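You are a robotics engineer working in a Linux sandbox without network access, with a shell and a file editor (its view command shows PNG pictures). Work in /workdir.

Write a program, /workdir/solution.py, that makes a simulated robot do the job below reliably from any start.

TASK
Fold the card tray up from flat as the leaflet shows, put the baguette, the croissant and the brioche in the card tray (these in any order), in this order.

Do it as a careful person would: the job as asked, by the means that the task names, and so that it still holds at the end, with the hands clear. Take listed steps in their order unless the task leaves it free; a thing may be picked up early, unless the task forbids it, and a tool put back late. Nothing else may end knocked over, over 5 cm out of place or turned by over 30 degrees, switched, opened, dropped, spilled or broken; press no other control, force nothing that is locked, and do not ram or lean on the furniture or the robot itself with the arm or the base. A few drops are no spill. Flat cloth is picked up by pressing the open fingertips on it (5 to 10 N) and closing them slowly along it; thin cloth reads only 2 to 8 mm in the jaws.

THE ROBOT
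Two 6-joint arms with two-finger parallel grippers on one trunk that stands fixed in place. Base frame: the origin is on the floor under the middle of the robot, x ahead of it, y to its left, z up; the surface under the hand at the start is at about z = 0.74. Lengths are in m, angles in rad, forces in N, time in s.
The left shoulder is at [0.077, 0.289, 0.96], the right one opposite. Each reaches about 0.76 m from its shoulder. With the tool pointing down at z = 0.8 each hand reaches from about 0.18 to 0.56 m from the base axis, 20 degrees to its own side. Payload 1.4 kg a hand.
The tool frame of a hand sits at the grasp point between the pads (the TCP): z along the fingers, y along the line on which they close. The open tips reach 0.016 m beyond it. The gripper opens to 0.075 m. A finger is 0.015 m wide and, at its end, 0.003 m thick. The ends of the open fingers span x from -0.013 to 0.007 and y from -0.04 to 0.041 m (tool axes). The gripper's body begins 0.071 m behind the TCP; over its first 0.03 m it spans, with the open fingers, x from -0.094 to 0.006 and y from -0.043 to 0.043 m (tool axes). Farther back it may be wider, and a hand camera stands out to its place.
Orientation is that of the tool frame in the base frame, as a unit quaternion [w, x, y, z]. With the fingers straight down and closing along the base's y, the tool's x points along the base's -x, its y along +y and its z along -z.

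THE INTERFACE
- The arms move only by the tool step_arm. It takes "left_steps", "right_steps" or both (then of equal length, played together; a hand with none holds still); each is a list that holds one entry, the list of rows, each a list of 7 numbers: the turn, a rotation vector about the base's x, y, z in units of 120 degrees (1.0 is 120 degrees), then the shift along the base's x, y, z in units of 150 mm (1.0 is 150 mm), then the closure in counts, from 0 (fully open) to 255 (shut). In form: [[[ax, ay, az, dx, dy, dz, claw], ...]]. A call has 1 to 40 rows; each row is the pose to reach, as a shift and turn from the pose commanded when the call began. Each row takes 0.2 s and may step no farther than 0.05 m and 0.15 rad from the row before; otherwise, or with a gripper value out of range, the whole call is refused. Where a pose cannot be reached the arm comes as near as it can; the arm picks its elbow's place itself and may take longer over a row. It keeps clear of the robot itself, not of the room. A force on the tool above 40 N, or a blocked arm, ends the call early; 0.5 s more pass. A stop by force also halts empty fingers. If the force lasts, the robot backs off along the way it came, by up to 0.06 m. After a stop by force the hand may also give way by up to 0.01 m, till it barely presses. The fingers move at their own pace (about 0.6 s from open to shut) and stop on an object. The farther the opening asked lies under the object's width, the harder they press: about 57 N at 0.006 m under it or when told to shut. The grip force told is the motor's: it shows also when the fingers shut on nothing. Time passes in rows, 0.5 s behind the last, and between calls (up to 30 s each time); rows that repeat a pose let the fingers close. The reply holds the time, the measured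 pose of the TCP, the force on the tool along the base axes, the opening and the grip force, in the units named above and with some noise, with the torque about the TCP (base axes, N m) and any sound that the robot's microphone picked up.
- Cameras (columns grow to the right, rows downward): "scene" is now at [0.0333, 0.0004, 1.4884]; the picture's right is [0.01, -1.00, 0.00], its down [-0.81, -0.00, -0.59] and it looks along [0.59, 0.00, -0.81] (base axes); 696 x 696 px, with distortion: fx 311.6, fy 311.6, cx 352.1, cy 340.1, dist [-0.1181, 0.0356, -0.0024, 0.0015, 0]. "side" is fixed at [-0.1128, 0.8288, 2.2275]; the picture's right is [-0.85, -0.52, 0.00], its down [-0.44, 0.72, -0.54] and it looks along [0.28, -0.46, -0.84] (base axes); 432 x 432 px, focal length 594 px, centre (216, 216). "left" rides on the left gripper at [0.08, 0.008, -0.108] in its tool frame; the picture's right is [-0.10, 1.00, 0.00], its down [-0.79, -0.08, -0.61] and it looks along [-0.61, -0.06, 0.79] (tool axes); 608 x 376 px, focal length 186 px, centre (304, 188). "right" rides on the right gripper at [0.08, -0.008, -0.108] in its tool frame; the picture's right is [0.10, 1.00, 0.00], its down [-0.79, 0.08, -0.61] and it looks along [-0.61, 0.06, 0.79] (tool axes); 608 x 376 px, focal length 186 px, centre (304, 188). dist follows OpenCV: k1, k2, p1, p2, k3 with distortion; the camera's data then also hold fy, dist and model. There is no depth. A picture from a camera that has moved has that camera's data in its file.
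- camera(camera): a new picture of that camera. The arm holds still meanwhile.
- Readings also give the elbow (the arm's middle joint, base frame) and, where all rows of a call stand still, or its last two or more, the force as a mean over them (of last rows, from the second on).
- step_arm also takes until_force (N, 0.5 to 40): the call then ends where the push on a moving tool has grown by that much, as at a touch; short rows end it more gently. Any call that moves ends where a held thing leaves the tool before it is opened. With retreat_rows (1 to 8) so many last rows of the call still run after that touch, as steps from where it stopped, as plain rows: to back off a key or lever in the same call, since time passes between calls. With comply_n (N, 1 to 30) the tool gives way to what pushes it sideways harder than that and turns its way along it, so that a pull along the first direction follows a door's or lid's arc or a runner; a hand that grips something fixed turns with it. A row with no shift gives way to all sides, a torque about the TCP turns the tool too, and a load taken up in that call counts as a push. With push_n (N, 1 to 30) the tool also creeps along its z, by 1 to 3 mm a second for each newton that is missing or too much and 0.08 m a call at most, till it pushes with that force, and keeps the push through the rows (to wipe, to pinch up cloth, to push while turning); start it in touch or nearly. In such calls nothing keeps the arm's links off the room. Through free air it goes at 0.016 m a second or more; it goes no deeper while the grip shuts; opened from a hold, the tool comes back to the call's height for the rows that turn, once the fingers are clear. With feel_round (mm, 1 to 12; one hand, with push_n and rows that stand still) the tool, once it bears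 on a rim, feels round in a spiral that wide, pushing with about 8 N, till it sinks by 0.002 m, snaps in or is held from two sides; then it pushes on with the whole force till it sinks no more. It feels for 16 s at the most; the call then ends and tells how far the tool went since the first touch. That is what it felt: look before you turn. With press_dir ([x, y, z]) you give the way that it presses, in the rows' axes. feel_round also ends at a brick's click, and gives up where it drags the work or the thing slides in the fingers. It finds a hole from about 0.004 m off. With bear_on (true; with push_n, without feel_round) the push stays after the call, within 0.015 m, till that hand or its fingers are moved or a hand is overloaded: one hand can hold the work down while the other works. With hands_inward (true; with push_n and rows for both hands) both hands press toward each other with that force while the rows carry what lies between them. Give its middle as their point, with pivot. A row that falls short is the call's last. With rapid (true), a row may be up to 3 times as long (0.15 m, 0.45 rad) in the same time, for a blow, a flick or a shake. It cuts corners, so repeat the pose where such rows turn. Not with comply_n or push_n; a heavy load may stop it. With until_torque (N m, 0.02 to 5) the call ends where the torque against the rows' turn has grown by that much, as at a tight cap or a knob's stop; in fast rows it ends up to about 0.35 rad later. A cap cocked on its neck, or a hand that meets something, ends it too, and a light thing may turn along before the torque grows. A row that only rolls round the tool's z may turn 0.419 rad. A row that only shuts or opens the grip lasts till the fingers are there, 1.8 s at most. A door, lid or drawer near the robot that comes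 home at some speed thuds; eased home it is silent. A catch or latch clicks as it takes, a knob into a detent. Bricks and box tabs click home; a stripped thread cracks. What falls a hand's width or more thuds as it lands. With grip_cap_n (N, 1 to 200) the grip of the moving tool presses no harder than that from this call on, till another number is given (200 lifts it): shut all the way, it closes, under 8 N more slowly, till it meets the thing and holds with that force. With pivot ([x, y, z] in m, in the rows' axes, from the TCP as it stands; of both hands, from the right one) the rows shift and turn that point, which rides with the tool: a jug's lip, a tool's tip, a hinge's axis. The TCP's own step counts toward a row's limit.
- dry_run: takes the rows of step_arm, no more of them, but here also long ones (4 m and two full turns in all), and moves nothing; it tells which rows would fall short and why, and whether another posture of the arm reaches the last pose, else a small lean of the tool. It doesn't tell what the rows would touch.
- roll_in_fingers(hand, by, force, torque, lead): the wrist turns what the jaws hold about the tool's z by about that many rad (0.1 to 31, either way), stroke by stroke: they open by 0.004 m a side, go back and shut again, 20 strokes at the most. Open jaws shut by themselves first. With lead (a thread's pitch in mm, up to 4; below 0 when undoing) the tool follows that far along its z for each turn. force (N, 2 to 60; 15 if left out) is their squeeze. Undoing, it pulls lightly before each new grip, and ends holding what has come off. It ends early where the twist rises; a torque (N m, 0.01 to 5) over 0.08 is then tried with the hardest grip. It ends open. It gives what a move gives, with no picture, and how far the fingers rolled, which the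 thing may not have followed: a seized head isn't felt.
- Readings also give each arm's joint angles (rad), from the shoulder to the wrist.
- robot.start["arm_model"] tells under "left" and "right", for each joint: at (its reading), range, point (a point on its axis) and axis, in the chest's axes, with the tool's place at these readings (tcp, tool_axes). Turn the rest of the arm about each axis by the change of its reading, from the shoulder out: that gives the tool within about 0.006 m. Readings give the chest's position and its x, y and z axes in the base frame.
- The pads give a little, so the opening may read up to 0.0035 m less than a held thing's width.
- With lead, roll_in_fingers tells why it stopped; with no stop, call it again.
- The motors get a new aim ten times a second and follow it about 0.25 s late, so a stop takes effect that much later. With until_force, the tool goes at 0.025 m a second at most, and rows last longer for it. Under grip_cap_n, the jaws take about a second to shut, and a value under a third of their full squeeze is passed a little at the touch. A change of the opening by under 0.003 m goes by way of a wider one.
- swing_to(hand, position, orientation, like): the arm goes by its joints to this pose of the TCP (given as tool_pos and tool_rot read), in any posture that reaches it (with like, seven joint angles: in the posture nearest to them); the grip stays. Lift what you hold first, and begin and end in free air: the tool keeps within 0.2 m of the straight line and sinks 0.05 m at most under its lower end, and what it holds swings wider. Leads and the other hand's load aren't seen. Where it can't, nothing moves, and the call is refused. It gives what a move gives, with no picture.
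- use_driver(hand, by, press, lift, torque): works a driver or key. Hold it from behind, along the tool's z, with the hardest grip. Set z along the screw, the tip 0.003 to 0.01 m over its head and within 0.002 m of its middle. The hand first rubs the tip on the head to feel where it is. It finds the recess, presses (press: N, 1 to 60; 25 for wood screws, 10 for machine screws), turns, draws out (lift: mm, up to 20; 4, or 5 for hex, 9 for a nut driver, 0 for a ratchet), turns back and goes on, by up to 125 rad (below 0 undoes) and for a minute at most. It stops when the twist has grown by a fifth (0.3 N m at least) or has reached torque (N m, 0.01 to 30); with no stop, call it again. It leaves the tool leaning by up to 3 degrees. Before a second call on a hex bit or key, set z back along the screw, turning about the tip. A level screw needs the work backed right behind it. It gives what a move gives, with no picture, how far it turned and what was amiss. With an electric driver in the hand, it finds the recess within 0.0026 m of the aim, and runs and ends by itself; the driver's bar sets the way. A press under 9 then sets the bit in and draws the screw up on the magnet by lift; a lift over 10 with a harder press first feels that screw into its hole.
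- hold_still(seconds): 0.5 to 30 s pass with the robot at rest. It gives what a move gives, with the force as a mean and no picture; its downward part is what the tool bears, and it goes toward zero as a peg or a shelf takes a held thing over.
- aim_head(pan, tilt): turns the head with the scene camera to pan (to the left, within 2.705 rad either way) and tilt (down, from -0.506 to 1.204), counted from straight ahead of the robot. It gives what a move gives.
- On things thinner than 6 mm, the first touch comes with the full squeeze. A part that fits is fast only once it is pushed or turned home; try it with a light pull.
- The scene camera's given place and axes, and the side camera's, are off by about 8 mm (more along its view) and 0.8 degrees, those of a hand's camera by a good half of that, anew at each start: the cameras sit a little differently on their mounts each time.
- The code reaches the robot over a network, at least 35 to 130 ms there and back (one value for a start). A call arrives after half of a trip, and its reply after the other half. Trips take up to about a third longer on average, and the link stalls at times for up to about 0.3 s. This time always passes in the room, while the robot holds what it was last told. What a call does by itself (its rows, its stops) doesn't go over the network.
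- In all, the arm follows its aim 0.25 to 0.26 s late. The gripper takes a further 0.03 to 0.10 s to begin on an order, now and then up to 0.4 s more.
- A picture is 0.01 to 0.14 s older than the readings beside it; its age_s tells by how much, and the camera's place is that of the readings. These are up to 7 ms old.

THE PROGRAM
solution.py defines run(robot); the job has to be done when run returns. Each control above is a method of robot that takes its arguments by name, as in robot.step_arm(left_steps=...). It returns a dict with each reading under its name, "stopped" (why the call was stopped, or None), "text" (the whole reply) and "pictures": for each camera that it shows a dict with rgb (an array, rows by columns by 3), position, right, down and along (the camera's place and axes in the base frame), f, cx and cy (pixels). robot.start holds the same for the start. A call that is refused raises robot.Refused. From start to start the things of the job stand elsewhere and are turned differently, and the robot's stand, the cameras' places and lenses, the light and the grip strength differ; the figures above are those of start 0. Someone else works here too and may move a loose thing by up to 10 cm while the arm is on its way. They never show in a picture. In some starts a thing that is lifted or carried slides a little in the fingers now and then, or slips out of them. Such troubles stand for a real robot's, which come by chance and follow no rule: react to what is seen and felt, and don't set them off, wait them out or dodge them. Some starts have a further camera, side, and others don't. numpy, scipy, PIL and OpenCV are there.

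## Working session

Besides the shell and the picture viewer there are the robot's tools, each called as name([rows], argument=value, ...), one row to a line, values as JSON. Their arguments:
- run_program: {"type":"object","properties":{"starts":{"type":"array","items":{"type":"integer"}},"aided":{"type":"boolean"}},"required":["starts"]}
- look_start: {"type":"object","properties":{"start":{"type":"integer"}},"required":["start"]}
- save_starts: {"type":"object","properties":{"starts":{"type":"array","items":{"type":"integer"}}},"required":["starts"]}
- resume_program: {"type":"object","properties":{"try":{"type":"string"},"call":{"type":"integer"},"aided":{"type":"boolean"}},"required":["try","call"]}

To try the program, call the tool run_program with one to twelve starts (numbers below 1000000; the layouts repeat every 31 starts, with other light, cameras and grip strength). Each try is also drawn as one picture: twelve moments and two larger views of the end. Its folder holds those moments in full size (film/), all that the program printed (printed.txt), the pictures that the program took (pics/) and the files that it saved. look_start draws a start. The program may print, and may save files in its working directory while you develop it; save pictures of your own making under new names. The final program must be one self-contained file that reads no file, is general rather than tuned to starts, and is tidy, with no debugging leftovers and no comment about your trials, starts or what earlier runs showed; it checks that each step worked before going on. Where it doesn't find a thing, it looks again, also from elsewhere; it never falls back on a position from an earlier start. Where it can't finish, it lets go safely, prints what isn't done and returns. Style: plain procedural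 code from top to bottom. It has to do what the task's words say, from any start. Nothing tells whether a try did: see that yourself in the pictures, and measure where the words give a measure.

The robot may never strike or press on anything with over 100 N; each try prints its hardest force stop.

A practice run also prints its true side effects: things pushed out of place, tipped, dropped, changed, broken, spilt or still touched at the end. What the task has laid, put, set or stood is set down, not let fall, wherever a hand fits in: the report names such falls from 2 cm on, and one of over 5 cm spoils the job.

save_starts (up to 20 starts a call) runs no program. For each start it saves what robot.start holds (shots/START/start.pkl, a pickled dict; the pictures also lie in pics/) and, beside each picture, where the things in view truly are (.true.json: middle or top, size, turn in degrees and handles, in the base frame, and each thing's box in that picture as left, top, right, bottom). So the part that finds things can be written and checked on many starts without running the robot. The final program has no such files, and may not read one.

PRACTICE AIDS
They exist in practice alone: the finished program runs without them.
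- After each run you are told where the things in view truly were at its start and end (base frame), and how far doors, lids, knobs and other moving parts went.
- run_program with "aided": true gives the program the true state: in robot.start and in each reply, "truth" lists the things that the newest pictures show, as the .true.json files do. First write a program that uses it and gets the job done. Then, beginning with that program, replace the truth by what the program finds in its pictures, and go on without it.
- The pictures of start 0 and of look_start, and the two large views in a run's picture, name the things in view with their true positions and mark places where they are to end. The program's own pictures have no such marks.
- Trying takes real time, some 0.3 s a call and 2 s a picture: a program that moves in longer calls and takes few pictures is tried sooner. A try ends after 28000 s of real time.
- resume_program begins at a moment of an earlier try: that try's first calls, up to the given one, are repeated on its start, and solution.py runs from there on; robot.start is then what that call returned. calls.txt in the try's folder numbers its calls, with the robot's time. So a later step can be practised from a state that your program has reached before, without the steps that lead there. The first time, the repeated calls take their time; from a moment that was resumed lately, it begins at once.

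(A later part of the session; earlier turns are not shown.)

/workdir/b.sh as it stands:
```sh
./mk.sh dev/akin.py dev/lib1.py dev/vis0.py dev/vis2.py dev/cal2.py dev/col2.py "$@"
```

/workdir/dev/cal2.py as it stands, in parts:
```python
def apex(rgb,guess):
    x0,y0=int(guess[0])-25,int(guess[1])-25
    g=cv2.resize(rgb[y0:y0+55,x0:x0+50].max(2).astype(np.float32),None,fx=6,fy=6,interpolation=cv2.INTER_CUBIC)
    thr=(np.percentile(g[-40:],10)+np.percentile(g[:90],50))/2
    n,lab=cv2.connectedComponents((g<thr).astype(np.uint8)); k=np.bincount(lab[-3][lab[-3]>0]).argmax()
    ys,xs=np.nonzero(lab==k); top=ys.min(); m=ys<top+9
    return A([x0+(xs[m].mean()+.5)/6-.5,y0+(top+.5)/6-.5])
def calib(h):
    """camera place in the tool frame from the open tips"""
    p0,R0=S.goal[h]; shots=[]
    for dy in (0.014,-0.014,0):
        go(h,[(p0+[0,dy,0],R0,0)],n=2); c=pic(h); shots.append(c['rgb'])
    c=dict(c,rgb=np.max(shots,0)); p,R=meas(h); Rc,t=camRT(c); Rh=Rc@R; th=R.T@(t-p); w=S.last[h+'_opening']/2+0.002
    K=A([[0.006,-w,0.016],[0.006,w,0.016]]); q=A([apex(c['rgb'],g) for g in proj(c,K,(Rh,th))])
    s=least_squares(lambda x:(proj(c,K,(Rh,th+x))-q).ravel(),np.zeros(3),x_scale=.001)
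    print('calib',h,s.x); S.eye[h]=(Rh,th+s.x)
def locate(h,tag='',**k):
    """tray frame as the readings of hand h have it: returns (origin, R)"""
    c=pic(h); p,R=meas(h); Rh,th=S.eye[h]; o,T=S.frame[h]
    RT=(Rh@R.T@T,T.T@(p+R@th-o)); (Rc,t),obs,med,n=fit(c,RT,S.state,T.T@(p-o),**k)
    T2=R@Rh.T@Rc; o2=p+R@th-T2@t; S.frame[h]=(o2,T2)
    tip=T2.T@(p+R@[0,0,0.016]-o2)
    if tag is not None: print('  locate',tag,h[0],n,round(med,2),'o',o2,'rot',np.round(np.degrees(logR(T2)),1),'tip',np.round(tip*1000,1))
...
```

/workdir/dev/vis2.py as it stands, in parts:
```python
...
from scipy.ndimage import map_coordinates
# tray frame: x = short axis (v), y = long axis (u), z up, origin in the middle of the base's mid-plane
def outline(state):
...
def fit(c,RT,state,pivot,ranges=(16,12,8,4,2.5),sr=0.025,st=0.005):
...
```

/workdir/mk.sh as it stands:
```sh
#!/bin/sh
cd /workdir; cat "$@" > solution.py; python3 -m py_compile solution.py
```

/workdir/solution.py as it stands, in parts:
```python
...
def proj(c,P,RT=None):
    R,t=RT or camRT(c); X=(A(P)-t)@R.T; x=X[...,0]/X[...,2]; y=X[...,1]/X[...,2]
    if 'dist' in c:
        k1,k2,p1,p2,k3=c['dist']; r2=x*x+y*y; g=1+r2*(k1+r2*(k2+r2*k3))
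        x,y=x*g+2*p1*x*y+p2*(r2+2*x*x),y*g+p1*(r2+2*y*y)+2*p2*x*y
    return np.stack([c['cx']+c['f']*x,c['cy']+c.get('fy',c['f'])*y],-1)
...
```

View /workdir/runs/038_start1/film.png

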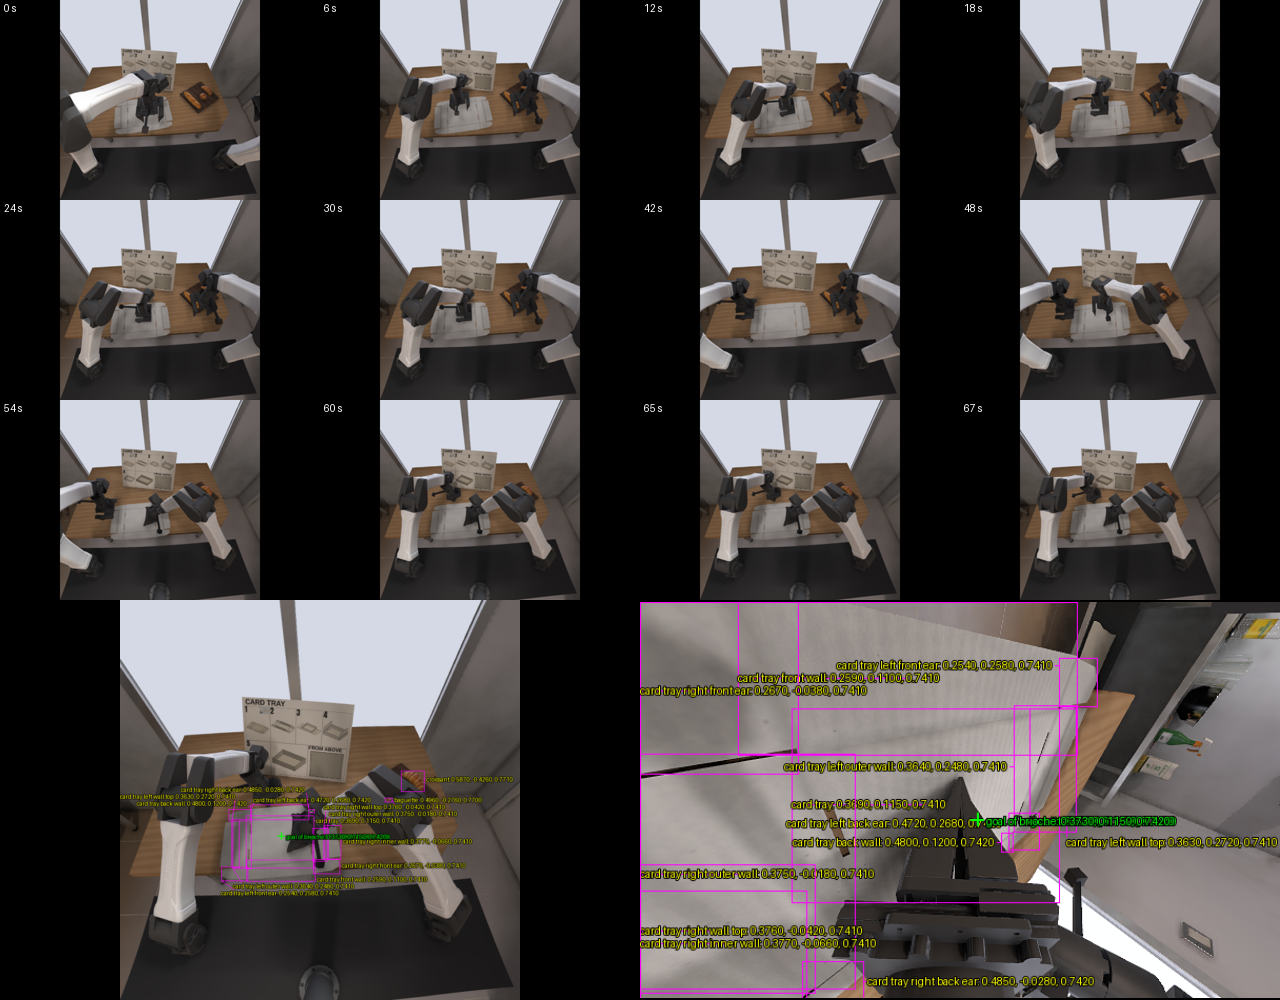

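```bash
cd /workdir; mkdir -p src; cat > src/a_arm.py <<'E'
"""Folds the card tray from its flat blank and puts the three breads in it.

Tray frame: origin in the middle of the base, x (v) across the tray and away from the robot,
y (u) along the tray and to the left, z up. Angles are in degrees, except those of the joints.
"""
from itertools import product
from types import SimpleNamespace

import cv2
import numpy as np
from scipy.ndimage import map_coordinates
from scipy.optimize import least_squares
from scipy.spatial.transform import Rotation

A = np.array
UP = A([0, 0, 1.0])
DOWN = np.diag([-1.0, 1, -1])
SIDE = {'left': 1, 'right': -1}
OTHER = {'left': 'right', 'right': 'left'}

# The arm: link lengths, joint ranges, joint stiffness (N m/rad) and the lag that friction causes (rad).
UPPER, FORE, FORE_OFFSET, WRIST = 0.264, 0.245, 0.0603, 0.0739
TOOL = A([0.044, 0, 0.1662])
TIP = A([0.001, 0, 0.016])
LOW = A([-2.583, -1.535, 0.035, -1.535, 0.035, -2.059])
HIGH = A([3.019, 2.059, 3.054, 1.535, 3.106, 2.059])
STIFFNESS = A([80, 80, 80, 15, 12, 10.0])
LAG = A([7, 19, 16, 17, 14, 13]) * 1e-3

# Balls that cover forearm, wrist and hand: link, centre and radius in mm.
BALLS = A([[0, -5, -7, -13, 44], [0, -2, 3, -67, 47], [0, 0, 0, -120, 35], [0, 30, 0, -180, 40],
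           [0, 60, -10, -256, 66], [1, 10, -19, 21, 20], [1, -55, 2, -25, 32], [1, -71, -18, 4, 21],
           [1, 10, -7, -69, 46], [2, 3, 19, -5, 53], [3, -107, 43, -87, 4], [3, -81, -22, -103, 16],
           [3, -34, 21, -91, 14], [3, -26, -56, -86, 6], [3, 121, -15, -132, 4], [3, -29, 66, -38, 14],
           [3, -3, -60, -18, 12], [3, 56, 1, -118, 13]]) * [1, 0.001, 0.001, 0.001, 0.001]

S = SimpleNamespace()


class Trouble(Exception):
    """A move was stopped, or a step did not work."""


# ---------------------------------------------------------------- geometry and kinematics

def turn_of(vector):
    return Rotation.from_rotvec(vector).as_matrix()


def vector_of(R):
    return Rotation.from_matrix(R).as_rotvec()


def polar(angle):
    return A([np.cos(np.radians(angle)), np.sin(np.radians(angle))])


def bearing(x, y):
    return (np.degrees(np.arctan2(y, x)) + 60) % 360 - 60


def rx(angle):
    c, s = polar(angle)
    return A([[1, 0, 0], [0, c, -s], [0, s, c]])


def ry(angle):
    c, s = polar(angle)
    return A([[c, 0, s], [0, 1, 0], [-s, 0, c]])


def rz(angle):
    c, s = polar(angle)
    return A([[c, -s, 0], [s, c, 0], [0, 0, 1]])


def yaw_of(R):
    return np.degrees(np.arctan2(R[1, 0], R[0, 0]))


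def links(hand, joints):
    """Axes and origin of the forearm, the two wrist links and the tool."""
    s, q = SIDE[hand], np.degrees(joints)
    base = rz(-s * q[0])
    fore = base @ ry(q[1] + q[2])
    wrist = fore @ ry(q[3])
    roll = wrist @ rx(-s * (q[4] - 90))
    tool = roll @ rz(-s * q[5])
    elbow = A([0.06, s * 0.3, 0.9595]) + base @ ([0.02, 0, 0] + ry(q[1]) @ [0, 0, UPPER])
    first = elbow + fore @ [-FORE_OFFSET, 0, FORE]
    second = first + wrist @ [0, 0, WRIST]
    return [(first, fore), (second, wrist), (second, roll), (second + tool @ TOOL, tool)]


def forward(hand, joints):
    return links(hand, joints)[-1]


def inverse(hand, p, R):
    """Joint angles for a pose of the TCP, and the cosine of the elbow's bend (over 1: out of reach)."""
    s = SIDE[hand]
    w = p - R @ TOOL - [0.06, s * 0.3, 0.9595]
    heading = np.arctan2(w[1], w[0])
    local = rz(-np.degrees(heading)) @ R
    pitch = np.arctan2(local[0, 2], local[2, 2]) % (2 * np.pi)
    tilt = -np.arcsin(np.clip(local[1, 2], -1, 1))
    roll = np.radians(yaw_of(rx(-np.degrees(tilt)) @ ry(-np.degrees(pitch)) @ local))
    r, z = np.hypot(w[0], w[1]) - 0.02 - WRIST * np.sin(pitch), w[2] - WRIST * np.cos(pitch)
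    lower = np.hypot(FORE, FORE_OFFSET)
    stretch = (r * r + z * z - UPPER ** 2 - lower ** 2) / (2 * UPPER * lower)
    bend = np.arccos(np.clip(stretch, -1, 1))
    shoulder = np.arctan2(r, z) - np.arctan2(lower * np.sin(bend), UPPER + lower * np.cos(bend))
    elbow = bend + np.arctan2(FORE_OFFSET, FORE)
    return A([-s * heading, shoulder, elbow, pitch - shoulder - elbow, np.pi / 2 - s * tilt, -s * roll]), stretch


def tip_jacobian(hand, joints):
    def tip(q):
        p, R = forward(hand, q)
        return p + R @ TIP
    return (A([tip(joints + step) for step in np.eye(6) * 1e-5]) - tip(joints)).T / 1e-5


def wind_up(hand, joints, push):
    """How far the soft joints must be aimed past their place for the tip to push like this."""
    return tip_jacobian(hand, joints).T @ push / STIFFNESS if np.any(push) else np.zeros(6)


def balls(hand, joints):
    frames = A([np.c_[R * [1, SIDE[hand], 1], p] for p, R in links(hand, joints)])
    return np.einsum('kij,kj->ki', frames[BALLS[:, 0].astype(int)], np.c_[BALLS[:, 1:4], np.ones(len(BALLS))])


def shapes(hand, targets):
    """The arm's balls at these targets, as it stands and as it is aimed; None if one is out of reach."""
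    found = []
    for p, R, _, push in targets:
        joints, stretch = inverse(hand, p, R)
        for q in (joints, joints + wind_up(hand, joints, push)):
            if stretch > 0.96 or (q < LOW + 0.04).any() or (q > HIGH - 0.04).any():
                return None
            found.append(balls(hand, q))
    return A(found)


def gap(one, other):
    if one is None or other is None:
        return -1
    apart = np.linalg.norm(one[:, None, :, None] - other[None, :, None], axis=-1)
    return (apart - BALLS[:, 4:] - BALLS[:, 4]).min()


def best_pair(hand, work, rest):
    """The cheapest pair of options (cost, key, targets) for the two hands that keeps the arms apart."""
    work = [(cost, key, shapes(hand, targets)) for cost, key, targets in work]
    rest = [(cost, key, shapes(OTHER[hand], targets)) for cost, key, targets in rest]
    best = (0.004, None, None)
    for one, other in sorted(product(work, rest), key=lambda pair: pair[0][0] + pair[1][0]):
        room = gap(one[2], other[2])
        if room > best[0]:
            best = (room, one[1], other[1])
        if room > 0.018:
            break
    if best[1] is None:
        raise Trouble('the two hands cannot both reach the tray')
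    log('plan', round(best[0] * 1000), best[1:])
    return best[1:]


# ---------------------------------------------------------------- moving

def keep(reply):
    if 'left_tool_pos' in reply:
        S.last = reply
    note(reply)
    return reply


def measured(hand):
    w, x, y, z = S.last[hand + '_tool_rot']
    return A(S.last[hand + '_tool_pos']), Rotation.from_quat([x, y, z, w]).as_matrix()


def opening(hand):
    return S.last[hand + '_opening']


def claw_for(width):
    return int(np.clip(round(255 * (1 - width / 0.075)), 0, 255))


def settle(hand, p, R):
    """Notes that the hand is aimed at this pose and pushes on nothing."""
    S.aim[hand] = S.goal[hand] = (A(p, float), R)
    S.push[hand], S.wound[hand] = np.zeros(3), np.zeros(6)


def check(reply):
    if reply['stopped']:
        for hand in SIDE:
            settle(hand, *measured(hand))
        raise Trouble(reply['stopped'])


def swing(hand, p, R):
    x, y, z, w = Rotation.from_matrix(R).as_quat().tolist()
    like = np.insert(inverse(hand, A(p), R)[0], 2, 0).tolist()
    reply = keep(S.robot.swing_to(hand=hand, position=A(p, float).tolist(), orientation=[w, x, y, z], like=like))
    settle(hand, p, R)
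    check(reply)


def target(p, R, claw=None, push=(0, 0, 0)):
    return A(p, float), R, claw, A(push, float)


def between(a, b, count):
    turn = vector_of(b[1] @ a[1].T)
    return [(a[0] + (b[0] - a[0]) * t, turn_of(turn * t) @ a[1], b[2], a[3] + (b[3] - a[3]) * t)
            for t in np.arange(1, count + 1) / count]


def subdivide(starts, paths, step, twist, ramp, least):
    """Rows through the targets of each hand, in step with one another."""
    rows = {hand: [starts[hand]] for hand in paths}
    for targets in zip(*paths.values()):
        legs = {hand: (rows[hand][-1], (p, R, rows[hand][-1][2] if claw is None else claw, push))
                for hand, (p, R, claw, push) in zip(paths, targets)}
        count = max(max(np.linalg.norm(b[0] - a[0]) / step, np.linalg.norm(vector_of(b[1] @ a[1].T)) / twist,
                        np.linalg.norm(b[3] - a[3]) / ramp, least) for a, b in legs.values())
        for hand, (a, b) in legs.items():
            rows[hand] += between(a, b, int(np.ceil(count - 1e-6)))
    return {hand: rows[hand][1:] for hand in paths}


def lead(hand, rows, gain):
    """Aims that make the soft, rubbing joints follow the rows and push as the rows ask."""
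    now = inverse(hand, *measured(hand))[0]
    aim = inverse(hand, *S.aim[hand])[0] - S.wound[hand]
    lag, aims = LAG * gain, []
    for p, R, claw, push in rows:
        wanted = inverse(hand, p, R)[0]
        moving = abs(wanted - now) > 3e-4
        aim = np.where(moving, wanted + lag * np.sign(wanted - now), np.clip(aim, wanted - lag, wanted + lag))
        now = np.where(moving, wanted, now)
        S.wound[hand] = wind_up(hand, wanted, push)
        aims.append(target(*forward(hand, aim + S.wound[hand]), claw))
    return aims


def play(paths, step=0.02, twist=0.08, ramp=3.0, least=1, gain=0.9, **options):
    """Moves hands through their targets (TCP, axes, claw, push). A hand left out keeps its push."""
    rows = subdivide({h: (*S.goal[h], S.claw[h], S.push[h]) for h in paths}, paths, step, twist, ramp, least)
    aims = subdivide({h: target(*S.aim[h], S.claw[h]) for h in paths},
                     {h: lead(h, rows[h], gain) for h in paths}, 0.048, 0.145, 1, 1)
    for hand in paths:
        S.goal[hand], S.push[hand] = rows[hand][-1][:2], rows[hand][-1][3]
    for first in range(0, len(aims[hand]), 40):
        steps = {}
        for hand in paths:
            part, (p0, R0) = aims[hand][first:first + 40], S.aim[hand]
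            steps[hand + '_steps'] = [[[*(vector_of(R @ R0.T) / np.radians(120)).tolist(),
                                        *((p - p0) / 0.15).tolist(), claw] for p, R, claw, _ in part]]
            S.aim[hand], S.claw[hand] = part[-1][:2], part[-1][2]
        reply = keep(S.robot.step_arm(**steps, **options))
        check(reply)
    return reply


def go(hand, targets, **how):
    return play({hand: targets}, **how)


def travel(hand, targets):
    return go(hand, targets, step=0.04, twist=0.13)


def picture(camera):
    return keep(S.robot.camera(camera=camera))['pictures'][camera]


def give(R, push):
    """How far the fingertip stays behind its reading when it pushes."""
    return 0.0003 * push - 0.0002 * R[:, 2] * (R[:, 2] @ push)


def on_tray(hand, place, R, claw=None, push=(0, 0, 0), point=TIP):
    """Target that brings a point of the tool to a place; place, axes and push are in the tray frame."""
    origin, T = S.frame[hand]
    push = A(push, float)
    return target(origin + T @ (place + give(R, push) - R @ point), T @ R, claw, T @ push)


def tip_on_tray(hand, point=TIP):
    (origin, T), (p, R) = S.frame[hand], measured(hand)
    return T.T @ (p + R @ point - give(R, S.push[hand]) - origin)


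def felt(hand):
    """The tip's push in the tray frame, from how far the joints stay behind their aim."""
    joints = inverse(hand, *measured(hand))[0]
    behind = inverse(hand, *S.aim[hand])[0] - joints
    behind -= np.clip(behind, -LAG / 2, LAG / 2)
    weighted = tip_jacobian(hand, joints).T / (STIFFNESS * LAG)[:, None]
    return S.frame[hand][1].T @ np.linalg.lstsq(weighted, behind / LAG, rcond=None)[0]


def along(hand, lean=0, pitch=0):
    """Fingers down and closing along the tray; the hand leans to its own side and toward the robot."""
    return ry(-pitch) @ rx(-SIDE[hand] * lean) @ DOWN


def across(hand, lean=0, pitch=0):
    """The same, with the fingers closing across the tray."""
    return ry(-pitch) @ rx(-SIDE[hand] * lean) @ rz(-90 * SIDE[hand]) @ DOWN


E
cat > src/dbg.py <<'E'
import pickle
np.set_printoptions(precision=4,suppress=True,linewidth=200)
TRUTH={}; DUMP=[]
def log(*a): print(*a)
def note(r):
    for t in r.get('truth',[]): TRUTH[t['name']]=t
    std=('t:','left_','right_','chest','head pan','stops so far','left joints allow','right joints allow')
    x=[l[:160] for l in r.get('text','').split('\n') if l and not l.startswith(std)]
    if x and 'left_tool_pos' in r and not r.get('pictures'): print('  NOTE',*x)
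def now(n): return TRUTH.get('card tray '+n,{}).get('now',np.nan)
SH={'front wall':'F','back wall':'B','right front ear':'RFe','right back ear':'RBe','left front ear':'LFe','left back ear':'LBe','right outer wall':'Ro','right wall top':'Rt','right inner wall':'Ri','left outer wall':'Lo','left wall top':'Lt','left inner wall':'Li'}
def ang(tag=''):
    T=TRUTH; t=T.get('card tray')
    if t: print('   ',tag,'tray',t['centre'],t['yaw'],'tilt',t['tilt'],' '.join(f"{v}={T['card tray '+k]['now']:.0f}" for k,v in SH.items() if 'card tray '+k in T and abs(T['card tray '+k]['now'])>0.5))
def trayframe():
    t=TRUTH['card tray']; return A(t['centre']),rz((t['yaw']+180)%180-90)
def where(h,at=TIP): return np.round(tip_on_tray(h,at)*1000,1)
def dump(tag,h,c):
    DUMP.append(dict(tag=tag,hand=h,pic=c,meas={a:measured(a) for a in SIDE},eye=dict(S.eye),frame=dict(S.frame),truth=dict(TRUTH),angles=dict(S.angle)))
def flush(): pickle.dump(DUMP,open('dump.pkl','wb'))
E
cat > src/b_see.py <<'E'
# ---------------------------------------------------------------- seeing

def camera_pose(c):
    U, _, V = np.linalg.svd(A([c['right'], c['down'], c['along']], float))
    return U @ V, A(c['position'], float)


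def project(c, points, pose=None):
    R, t = pose or camera_pose(c)
    X = (A(points) - t) @ R.T
    depth = np.maximum(X[..., 2], 1e-3)
    x, y = np.clip(X[..., 0] / depth, -3, 3), np.clip(X[..., 1] / depth, -3, 3)
    if 'dist' in c:
        k1, k2, p1, p2, k3 = c['dist']
        r2 = x * x + y * y
        g = 1 + r2 * (k1 + r2 * (k2 + r2 * k3))
        x, y = x * g + 2 * p1 * x * y + p2 * (r2 + 2 * x * x), y * g + p1 * (r2 + 2 * y * y) + 2 * p2 * x * y
    return np.stack([c['cx'] + c['f'] * x, c['cy'] + c.get('fy', c['f']) * y], -1)


E
python3 - <<'E'
s=open('dev/vis2.py').read().replace('proj(','project(').replace('expR','turn_of')
s=s[s.index('# tray frame'):]
c=open('dev/cal2.py').read()
c=c[:c.index('def calib')]
open('src/b_tmp.py','w').write(s+c+'''
def calib(h):
    p0,R0=S.goal[h]; shots=[]
    for dy in (0.014,-0.014,0):
        go(h,[target(p0+[0,dy,0],R0,0)],least=3); c=picture(h); shots.append(c['rgb'])
    rgb=np.max(shots,0); p,R=measured(h); Rc,t=camera_pose(c); Rh=Rc@R; th=R.T@(t-p); w=opening(h)/2+0.002
    K=A([[0.006,-w,0.016],[0.006,w,0.016]]); q=A([apex(rgb,g) for g in project(c,K,(Rh,th))])
    s=least_squares(lambda x:(project(c,K,(Rh,th+x))-q).ravel(),np.zeros(3),x_scale=.001)
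    print('calib',h,s.x); S.eye[h]=(Rh,th+s.x)
def locate(h,tag='',**k):
    c=picture(h); p,R=measured(h); Rh,th=S.eye[h]; o,T=S.frame[h]; dump('locate',h,c)
    RT=(Rh@R.T@T,T.T@(p+R@th-o)); (Rc,t),obs,med,n=fit(c,RT,S.state,T.T@(p-o),**k)
    T2=R@Rh.T@Rc; o2=p+R@th-T2@t; S.frame[h]=(o2,T2)
    print('  locate',tag,h[0],n,round(med,2),'o',o2,'rot',np.round(np.degrees(vector_of(T2)),1))
''')
E
cat > src/c_fold.py <<'E'
H,L,EAR,END=0.0885,0.0442,0.1084,0.1108
NAME={1:'back wall',-1:'front wall'}
def hold(hand,place,R,push):
    s=SIDE[hand]; place=A(place,float)
    travel(hand,[on_tray(hand,place+[-0.02,s*0.04,0.11],R,255)]); go(hand,[on_tray(hand,place+[-0.005,s*0.005,0.055],R)]); locate(hand)
    go(hand,[on_tray(hand,place+0.008*UP,R)]); go(hand,[on_tray(hand,place,R,push=-2*UP)],least=3); go(hand,[on_tray(hand,place,R,push=push[2]*UP)])
    go(hand,[target(measured(hand)[0],S.goal[hand][1],None,S.frame[hand][1]@push)],gain=0); print('hold',where(hand),S.last[hand+'_wrist_force'])
def let_go(hand):
    p,R=measured(hand)[0],S.goal[hand][1]; S.goal[hand]=p,R
    go(hand,[target(p,R,push=-5*UP)]); go(hand,[target(p+0.01*UP,R)],least=5); go(hand,[target(p+[-0.01,SIDE[hand]*0.02,0.11],R)])
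def aside(h):
    p,R=S.goal[h]; o=S.frame[h][0]; travel(h,[target([p[0],p[1],max(p[2],0.87)],R),target([min(o[0],0.36),min(o[1]-0.2,-0.05) if h=='right' else o[1]+0.2,0.88],R)])
def touch(h,P,d,at):
    go(h,[P(d,0.006),P(d,-0.001,0,-4)],least=3,ramp=0.8)
    o,T=S.frame[h]; z=tip_on_tray(h,at)[2]; S.frame[h]=(o+T@UP*(z+0.001),T); print('   down',where(h,at),round(z*1000,1))
def drag(grips,way,turn):
    """grips: hand -> (place on the blank, axes)"""
    for h,(place,R) in grips.items():
        travel(h,[on_tray(h,place+0.08*UP,R,255)]); locate(h)
    play({h:[on_tray(h,place+0.008*UP,R)] for h,(place,R) in grips.items()})
    play({h:[on_tray(h,place,R,push=-6*UP)] for h,(place,R) in grips.items()},ramp=1)
    paths={h:[] for h in grips}; start={h:(S.frame[h],tip_on_tray(h)) for h in grips}
    for t in np.linspace(0,1,4+int(np.linalg.norm(way)/0.008+abs(turn)/3)):
        for h,((o,T),tip) in start.items():
            move=way+(rz(turn*t+turn*0.5)-rz(turn*t-turn*0.5))@T@tip; pull=3.5*move/max(np.linalg.norm(move),0.004)
            S.frame[h]=(o+t*way,rz(t*turn)@T); paths[h].append(on_tray(h,tip,T.T@rz(-t*turn)@T@grips[h][1],push=S.frame[h][1].T@pull-6*UP))
    play(paths,ramp=1.5)
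    for h in grips: S.goal[h]=measured(h)[0],S.goal[h][1]
    play({h:[target(*S.goal[h],push=-3*UP),target(S.goal[h][0]+0.012*UP,S.goal[h][1])] for h in grips},least=2)
    play({h:[target(S.goal[h][0]+0.07*UP,S.goal[h][1])] for h in grips})
    for h in grips: locate(h,ranges=(24,16,12,8,4,2.5),sr=0.05,st=0.012)
def shift(goal,yaw):
    for k in range(3):
        o=(S.frame['left'][0]+S.frame['right'][0])/2; turn=yaw-(yaw_of(S.frame['left'][1])+yaw_of(S.frame['right'][1]))/2; way=np.r_[goal-o[:2],0]; print('shift',way,turn); ang()
        if np.linalg.norm(way)<0.01 and abs(turn)<3: break
        drag({h:(A([0,SIDE[h]*0.135,0.001]),along(h,15,10)) for h in SIDE},way,turn)
def holds(hand,places,push,leans=(30,40,50)):
    return [(cost+abs(lean-35)/100+pitch/40,(place,along(hand,lean,pitch),push),[on_tray(hand,place,along(hand,lean,pitch),push=push),on_tray(hand,place+0.055*UP,along(hand,lean,pitch))])
            for (cost,place),lean,pitch in product(places,leans,(0,15,30))]
def wall(sv):
    h='left'; n=A([sv,0,0.]); at=TIP+[0,-sv*0.0025,0]
    work=[(abs(u-0.04)*8+abs(lean-20)/100,(lean,u),[on_tray(h,A([sv*(H+d),u,z]),across(h,lean),push=(sv*fx,0,fz)) for d,z,fx,fz in((.055,.05,0,0),(.04,.01,-11,4),(0,.033,-7,0),(-.023,.023,-5,-5),(-.025,0.01,0,-10))]) for lean,u in product((10,20,25),(.07,.04,.02,0))]
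    (lean,u),grip=best_pair(h,work,holds('right',[(abs(u+0.02)*8,A([-0.04 if sv>0 else 0.01,u,0.001])) for u in(0,-.02,-.04,-.06)],(sv*5,0,-19))); R=across(h,lean)
    def P(d,z,fn=0,fz=0): return on_tray(h,n*(H+d)+[0,u,z],R,255,n*fn+UP*fz,at)
    def dz(): p=tip_on_tray(h,at); return sv*p[0]-H,p[2]
    def st(tag): F=felt(h); print('  ',tag,np.round(A(dz())*1000,1),A([sv*F[0],F[2]]).round(1),now(NAME[sv]))
    def edge(a,fn,fz,e): return P(*(L*polar(a)-[0,e]),fn,fz)
    def face(a,ft,fr,r): p=r*polar(a)+0.001*polar(a-90); f=ft*polar(a+90)-fr*polar(a); return P(*p,*f)
    aside(h); hold('right',*grip)
    travel(h,[on_tray(h,n*0.14+[0,u+0.08,0.1],R,255),P(L+0.01,0.05)]); locate(h)
    if sv>0: touch(h,P,L+0.012,at)
    e=0.001 if sv>0 else 0.009; rise=((1,-7.5,0),(3,-9,2),(7,-10.5,3.5),(13,-11.5,4.5),(20,-11.5,4.5),(27,-11.5,4.5))
    def engage():
        go(h,[P(L+0.016,0.007-e)],least=3); go(h,[P(L+0.010,0.003-e),P(L+0.005,0.001-e,-0.5,-.5),P(L,0.001-e,-3,-1)],ramp=0.6,least=2); go(h,[P(L,0.001-e,-6.5,-1)],ramp=1.2); st('push')
        return L-0.007<dz()[0]<L+0.006
    def lift():
        go(h,[edge(*x,e) for x in rise]); extra=0; a=0
        for k in range(8):
            st('up'); d,z=dz(); b=bearing(d,z+e)
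            if np.hypot(d,z+e)<L-0.01 or (b>100 and a<35): return False
            if b>55: return True
            extra+=1.0*(b<a+5); a=b; fh=np.interp(a,[25,35,55],[11.5,10.5,8])
            go(h,[edge(x,-fh,extra+max((0.33/L-fh*polar(x)[1])/polar(x)[0],-1),e) for x in (a+6,a+12)])
    if sv>0 and engage(): go(h,[edge(*x,e) for x in rise+((30,-11.5,4.5),(20,-8,2),(10,-3,0))]+[P(L+0.012,0.008)],ramp=6); st('ratchet')
    for k in range(4):
        if engage() and lift(): break
        go(h,[P(dz()[0],0.06),P(L+0.016,0.06)]); st('failed')
    else: raise Trouble('no lift')
    d,z=dz(); a=bearing(d,z+e)
    go(h,[edge(*x,e) for x in((a-10,-4,0),(a*.6,-1.5,0))]+[P(L+0.008,0.012)]); st('back')
    S.state.add(('wall',sv))
    go(h,[P(0.04,0.012,-1,0),P(0.032,0.018,-3.5,1.5),P(0.022,0.025,-5,1.5),P(0.011,0.030,-5.5,1),P(0,0.031,-5.5,0)],ramp=1.5); f=5; a=60
    for k in range(14):
        st(f'f={f:.1f}'); d,z=dz(); b=bearing(d,z)-2 if d<-0.006 else np.degrees(np.arccos(min(d/L,1)))
        if b>148 or f>12: break
        f+=np.interp(b-a,[3,12,25],[1.5,0,-1]); a=b
        go(h,[face(x,f,0.5,min(np.hypot(d,z),0.032)) for x in (a+5,a+10)])
    keep(S.robot.hold_still(seconds=25)); st('held')
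    go(h,[face(b,f,0,0.028) for b,f in((135,3),(115,1.5),(90,0))]+[P(0.018,0.03),P(0.018,0.08)]); st('done')
    let_go('right'); ang()
def ears(h):
    s=SIDE[h]; g=OTHER[h]; r=0.052
    def place(sv,a,z=0.022): c,n=polar(a); return A([sv*(H+0.003-r*n),s*(EAR+r*c),z])
    work=[(l/30+p/40,(l,p),[on_tray(h,place(sv,a,z),along(h,l,p)) for sv in(1,-1) for a,z in((-50,.08),(90,.08),(150,.022))]) for l,p in product((0,10,20,30),(0,10,20))]
    (l,p),grip=best_pair(h,work,holds(g,[(abs(u-.03)*8,A([0,-s*u,0.001])) for u in(0,.03,.06)],(0,0,-10))); R=along(h,l,p)
    aside(h); hold(g,*grip)
    travel(h,[on_tray(h,A([0,s*0.17,0.09]),R,255)]); locate(h)
    for sv in (1,-1):
        name=f"{h} {'back' if sv>0 else 'front'} ear"
        go(h,[on_tray(h,place(sv,-50,0.075),R),on_tray(h,place(sv,-50),R)])
        go(h,[on_tray(h,place(sv,a),R,push=np.interp(a,[-20,0,90],[0,1,.5])*A([-sv*polar(a)[0],-s*polar(a)[1],0])) for a in range(-35,161,15)]); print('  ',name,where(h),now(name),now(NAME[sv]))
        go(h,[on_tray(h,place(sv,a),R) for a in range(140,60,-20)]+[on_tray(h,place(sv,60,0.075),R)]); print('  ',name,now(name),now(NAME[sv]))
    let_go(g); ang()
def begin(robot):
    S.robot=robot; S.aim,S.goal,S.push,S.wound,S.claw,S.eye,S.angle={},{},{},{},{},{},{}; S.state=set(); keep(robot.start)
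    for h in SIDE: settle(h,*measured(h)); S.claw[h]=claw_for(opening(h))
def run(robot):
    try: main(robot)
    except Trouble as e: print('TROUBLE',e)
    flush()
E
cat > src/m_a.py <<'E'
def main(robot):
    begin(robot); S.frame={h:trayframe() for h in SIDE}
    swing('right',[0.3,-0.25,0.92],DOWN)
    for h in SIDE:
        swing(h,*on_tray(h,A([0,SIDE[h]*0.02,0.06]),along(h,15))[:2]); calib(h); locate(h); aside(h)
    shift(A([0.37,0.12]),0)
    wall(1); wall(-1); ears('left'); ears('right'); aside('left'); aside('right'); dump('scene',None,picture('scene')); ang(); print(S.eye)
E
sed -i "s/log('plan', round(best\[0\] \* 1000), best\[1:\])/log('plan', round(best[0] * 1000), best[1], best[2][0])/" src/a_arm.py
echo './mk.sh src/a_arm.py src/dbg.py src/b_see.py src/b_tmp.py src/c_fold.py "$@"' > b.sh; ./b.sh src/m_a.py
python3 - <<'E'
exec(open('solution.py').read())
import importlib.util,sys
ns={}; exec(open('dev/akin.py').read(),ns)
for h in SIDE:
    q=A([.5,.4,1.5,1.2,1.3,.6]); p,R=forward(h,q); p2,R2=ns['fk'](h,q); print(abs(p-p2).max(),abs(R-R2).max(),inverse(h,p,R))
E
```

```text
1.1102230246251565e-16 1.1102230246251565e-16 (array([0.5, 0.4, 1.5, 1.2, 1.3, 0.6]), np.float64(0.3070790033194339))
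1.1102230246251565e-16 1.1102230246251565e-16 (array([0.5, 0.4, 1.5, 1.2, 1.3, 0.6]), np.float64(0.3070790033194339))
```

run_program(starts=[1], aided=true)

```text
start 1: the program ran to its end; ended at 240 s after 140 calls; force stops 0; side effects: none; picture: runs/039_start1/film.png
truly, at the start (base frame, m): card tray middle [0.413, 0.098, 0.741], turned -84.0 degrees; baguette middle [0.496, -0.276, 0.77], turned -59.0 degrees; card tray inside top [0.417, 0.098, 0.742], turned -84.0 degrees; croissant middle [0.587, -0.426, 0.771], turned -59.0 degrees; brioche middle [0.515, -0.365, 0.78], turned -59.0 degrees; card tray front wall middle [0.303, 0.086, 0.741], turned to 0.0 degrees (shut 90.0, open 0.0); card tray right front ear middle [0.32, -0.061, 0.741], turned to 0.0 degrees (shut 90.0, open 0.0); card tray right outer wall middle [0.427, -0.035, 0.741], turned to 0.0 degrees (shut 90.0, open 0.0); card tray right wall top middle [0.43, -0.059, 0.741], turned to 0.0 degrees (shut 90.0, open 0.0); card tray right inner wall middle [0.432, -0.083, 0.741], turned to 0.0 degrees (shut 90.0, open 0.0); card tray left front ear middle [0.289, 0.233, 0.741], turned to 0.0 degrees (shut 90.0, open 0.0); card tray left outer wall middle [0.4, 0.23, 0.741], turned to 0.0 degrees (shut 90.0, open 0.0); card tray left wall top middle [0.397, 0.254, 0.741], turned to 0.0 degrees (shut 90.0, open 0.0); card tray back wall middle [0.523, 0.109, 0.741], turned to 0.0 degrees (shut 90.0, open 0.0); card tray right back ear middle [0.537, -0.038, 0.741], turned to 0.0 degrees (shut 90.0, open 0.0); card tray left inner wall middle [0.394, 0.278, 0.741], turned to 0.0 degrees (shut 90.0, open 0.0)
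truly, at the end (base frame, m): card tray middle [0.366, 0.118, 0.741], turned -90.0 degrees; baguette middle [0.496, -0.276, 0.77], turned -59.0 degrees; card tray inside top [0.37, 0.118, 0.742], turned -90.0 degrees; croissant middle [0.587, -0.426, 0.771], turned -59.0 degrees; brioche middle [0.515, -0.365, 0.78], turned -59.0 degrees; card tray left inner wall middle [0.366, 0.3, 0.741], turned to -0.0 degrees (shut 90.0, open 0.0); card tray left wall top middle [0.366, 0.276, 0.741], turned to 0.2 degrees (shut 90.0, open 0.0); card tray left back ear middle [0.425, 0.228, 0.774], turned to 88.1 degrees (shut 90.0, open 0.0); card tray left outer wall middle [0.366, 0.251, 0.741], turned to 0.2 degrees (shut 90.0, open 0.0); card tray right inner wall middle [0.365, -0.063, 0.741], turned to -0.0 degrees (shut 90.0, open 0.0); card tray right wall top middle [0.365, -0.039, 0.741], turned to 0.3 degrees (shut 90.0, open 0.0); card tray right back ear middle [0.424, 0.008, 0.774], turned to 87.7 degrees (shut 90.0, open 0.0); card tray right outer wall middle [0.365, -0.015, 0.741], turned to 0.0 degrees (shut 90.0, open 0.0); card tray left front ear middle [0.259, 0.267, 0.749], turned to 0.1 degrees (shut 90.0, open 0.0); card tray right front ear middle [0.258, -0.029, 0.749], turned to 0.1 degrees (shut 90.0, open 0.0); card tray back wall middle [0.462, 0.118, 0.762], turned to 69.0 degrees (shut 90.0, open 0.0)
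truly, parts that move: card tray front wall turns from 90 (shut) to 0 (open) degrees: 0 at the start, 0 to 50.1 on the way, 22.1 at the end; card tray right front ear turns from 90 (shut) to 0 (open) degrees: 0 at the start, 0 to 0.2 on the way, 0.1 at the end; card tray right outer wall turns from 90 (shut) to 0 (open) degrees: 0 at the start, 0 to 0.4 on the way, 0 at the end; card tray right wall top turns from 90 (shut) to 0 (open) degrees: 0 at the start, 0 to 0.4 on the way, 0.3 at the end; card tray right inner wall turns from 90 (shut) to 0 (open) degrees: 0 at the start, 0 to 0 on the way, -0 at the end; card tray left front ear turns from 90 (shut) to 0 (open) degrees: 0 at the start, 0 to 0.1 on the way, 0.1 at the end; card tray left outer wall turns from 90 (shut) to 0 (open) degrees: 0 at the start, 0 to 0.3 on the way, 0.2 at the end; card tray left wall top turns from 90 (shut) to 0 (open) degrees: 0 at the start, 0 to 0.3 on the way, 0.2 at the end
51.5
   up [19.6 34.4] [-8.   1.2] 64.6
   back [50.8 14.6] [ 0.2 -0.6] 30.6
   f=5.0 [-7.9 26.9] [-3.2 -0.3] 106.2
   f=4.0 [-9.4 22.6] [-3.5  0. ] 110.4
   f=5.0 [-10.9  20.5] [-3.7 -0.3] 114.8
   f=6.1 [-16.9  16.6] [-3.8 -0.4] 132.3
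   f=5.6 [-16.   12.6] [-3.2 -0.7] 137.7
   f=6.6 [-12.9   8.6] [-3.5 -5.7] 137.7
   f=7.8 [-8.1  4.7] [-3.7 -6.4] 135.7
   held [-6.9  4.2] [-3.9 -6.1] 132.9
   done [18.6 76.9] [-0.2  3.1] 77.1
     tray [0.369, 0.118, 0.741] -89.0 tilt 0 B=77 RBe=-1 LBe=-1
plan 20 (25, 0.07) [ 0.01  -0.02   0.001]
  locate  r 43 0.1 o [0.3694 0.1185 0.7368] rot [-2.5  2.2 -0.9]
hold [ 12.4 -20.3   0.6] [-1.0, -4.6, 21.8]
  locate  l 20 0.06 o [0.3641 0.1215 0.7363] rot [2.8 2.7 2. ]
   push [40.1 -7. ] [-5.8 -3.4] 0.4
   up [31.5 15.2] [-10.    1.6] 30.4
   up [22.9 28. ] [-8.3  0.5] 50.1
   back [55.6 11. ] [-0.7 -1.1] 22.1
   f=5.0 [-36.7  44. ] [0.3 0.7] 22.1
   f=4.0 [-38.4  22.9] [-0.2 -0.4] 22.1
   f=3.4 [-31.3  11.2] [-0.3 -0.8] 22.1
   held [-34.4  11.8] [-0.3 -1.6] 22.1
   done [14.5 82.1] [1.3 3.8] 22.1
     tray [0.367, 0.118, 0.741] -90.0 tilt 0 F=22 B=63 RBe=-1 LBe=-1
plan 26 (0, 0) [ 0.    -0.03   0.001]
  locate  r 35 0.11 o [0.3685 0.1194 0.7346] rot [-2.3  2.8 -1.8]
hold [  1.2 -29.5   1.8] [-2.4, -1.1, 8.8]
  locate  l 79 0.11 o [0.3678 0.1184 0.7386] rot [0.5 1.3 1.5]
   left back ear [77.4 59.5 24.9] 172.0 62.8
   left back ear 88.6 62.7
   left front ear [-79.9  59.3  19.3] 0.1 22.1
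   left front ear 0.1 22.1
     tray [0.367, 0.118, 0.741] -90.0 tilt 0 F=22 B=63 RBe=-1 LBe=88
plan 25 (0, 20) [0.    0.03  0.001]
  locate  l 106 0.26 o [0.3641 0.1165 0.7401] rot [0.2 2.6 1.5]
hold [-2.4 31.4  1.7] [2.8, 2.4, 9.7]
  locate  r 31 0.08 o [0.3757 0.1114 0.735 ] rot [-1.8  0.8 -1.7]
   right back ear [ 76.3 -56.3  26.4] 171.3 69.2
   right back ear 87.8 69.0
  NOTE right hand out of reach, approached as far as the arm can: row 11 (row 11: the arm would meet the robot's body; short by 0.003 m and 0.0 rad)
   right front ear [-79.  -59.4  45.9] 0.1 22.1
   right front ear 0.1 22.1
     tray [0.366, 0.118, 0.741] -90.0 tilt 0 F=22 B=69 RBe=88 LBe=88
     tray [0.366, 0.118, 0.741] -90.0 tilt 0 F=22 B=69 RBe=88 LBe=88
{'left': (array([[-0.0985,  0.9951,  0.0003],
       [-0.7854, -0.0776, -0.6141],
       [-0.6111, -0.0607,  0.7893]]), array([ 0.0785,  0.0078, -0.1062])), 'right': (array([[ 0.0969,  0.9953,  0.0019],
       [-0.7867,  0.0777, -0.6125],
       [-0.6097,  0.0579,  0.7905]]), array([ 0.0788, -0.0068, -0.1061]))}
```

```bash
cd /workdir; head -n 32 runs/039_start1/printed.txt | cut -c1-160
```

```text
calib left [-0.0017  0.0006  0.0013]
  locate  l 162 0.09 o [0.4129 0.0981 0.7404] rot [0.2 1.7 8.1]
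calib right [-0.0013  0.0016  0.0019]
  locate  r 109 0.09 o [0.4139 0.0951 0.7404] rot [-2.5  1.3  4.6]
shift [-0.0434  0.0234  0.    ] -6.374991765705584
     tray [0.413, 0.098, 0.741] -84.0 tilt 0 
  locate  l 156 0.05 o [0.4114 0.0965 0.7383] rot [-0.   2.4  7.6]
  locate  r 120 0.08 o [0.4136 0.0932 0.7339] rot [-2.5  1.9  4.3]
  locate  l 145 0.06 o [0.3795 0.1173 0.7397] rot [-0.2  1.6  3.2]
  locate  r 110 0.06 o [0.3819 0.1142 0.7353] rot [-2.   0.9 -0.5]
shift [-0.0107  0.0042  0.    ] -1.3495728448612805
     tray [0.375, 0.117, 0.741] -89.0 tilt 0 
  locate  l 145 0.06 o [0.3765 0.1149 0.7398] rot [-0.3  2.1  2.9]
  locate  r 115 0.06 o [0.3802 0.1109 0.7339] rot [-2.4  1.4 -0.8]
  locate  l 146 0.06 o [0.3728 0.1192 0.7399] rot [-0.3  1.8  2.6]
  locate  r 111 0.06 o [0.377  0.1163 0.7346] rot [-2.1  0.8 -1.1]
shift [-0.0049  0.0023  0.    ] -0.764505947849311
     tray [0.37, 0.12, 0.741] -89.0 tilt 0 
plan 26 (20, 0.04) [-0.04  -0.02   0.001]
  locate  r 93 0.1 o [0.3711 0.1181 0.7347] rot [-2.4  2.  -1.2]
hold [-39.8 -22.2   1.2] [-3.1, -1.5, 18.4]
solution.py:384: RuntimeWarning: invalid value encountered in divide
  p=project(c,P,RT); d=project(c,P+D*0.002,RT)-p; d/=np.linalg.norm(d,axis=1,keepdims=True); n=np.c_[-d[:,1],d[:,0]]
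  locate  l 60 0.11 o [0.3667 0.1178 0.7449] rot [0.5 2.2 2.3]
   down [142.4  44.1  -1. ] 0.4
   push [44.3 -0.8] [-6.2  1.7] 0.1
   ratchet [51.3 12.4] [ 0.3 -1.4] 5.1
   push [44.8 -0.8] [-6.7  2.5] 5.1
   up [36.6 20.5] [-11.3   4. ] 36.0
   up [28. 29.] [-11.4   3.4] 51.5
   up [19.6 34.4] [-8.   1.2] 64.6
   back [50.8 14.6] [ 0.2 -0.6] 30.6
```

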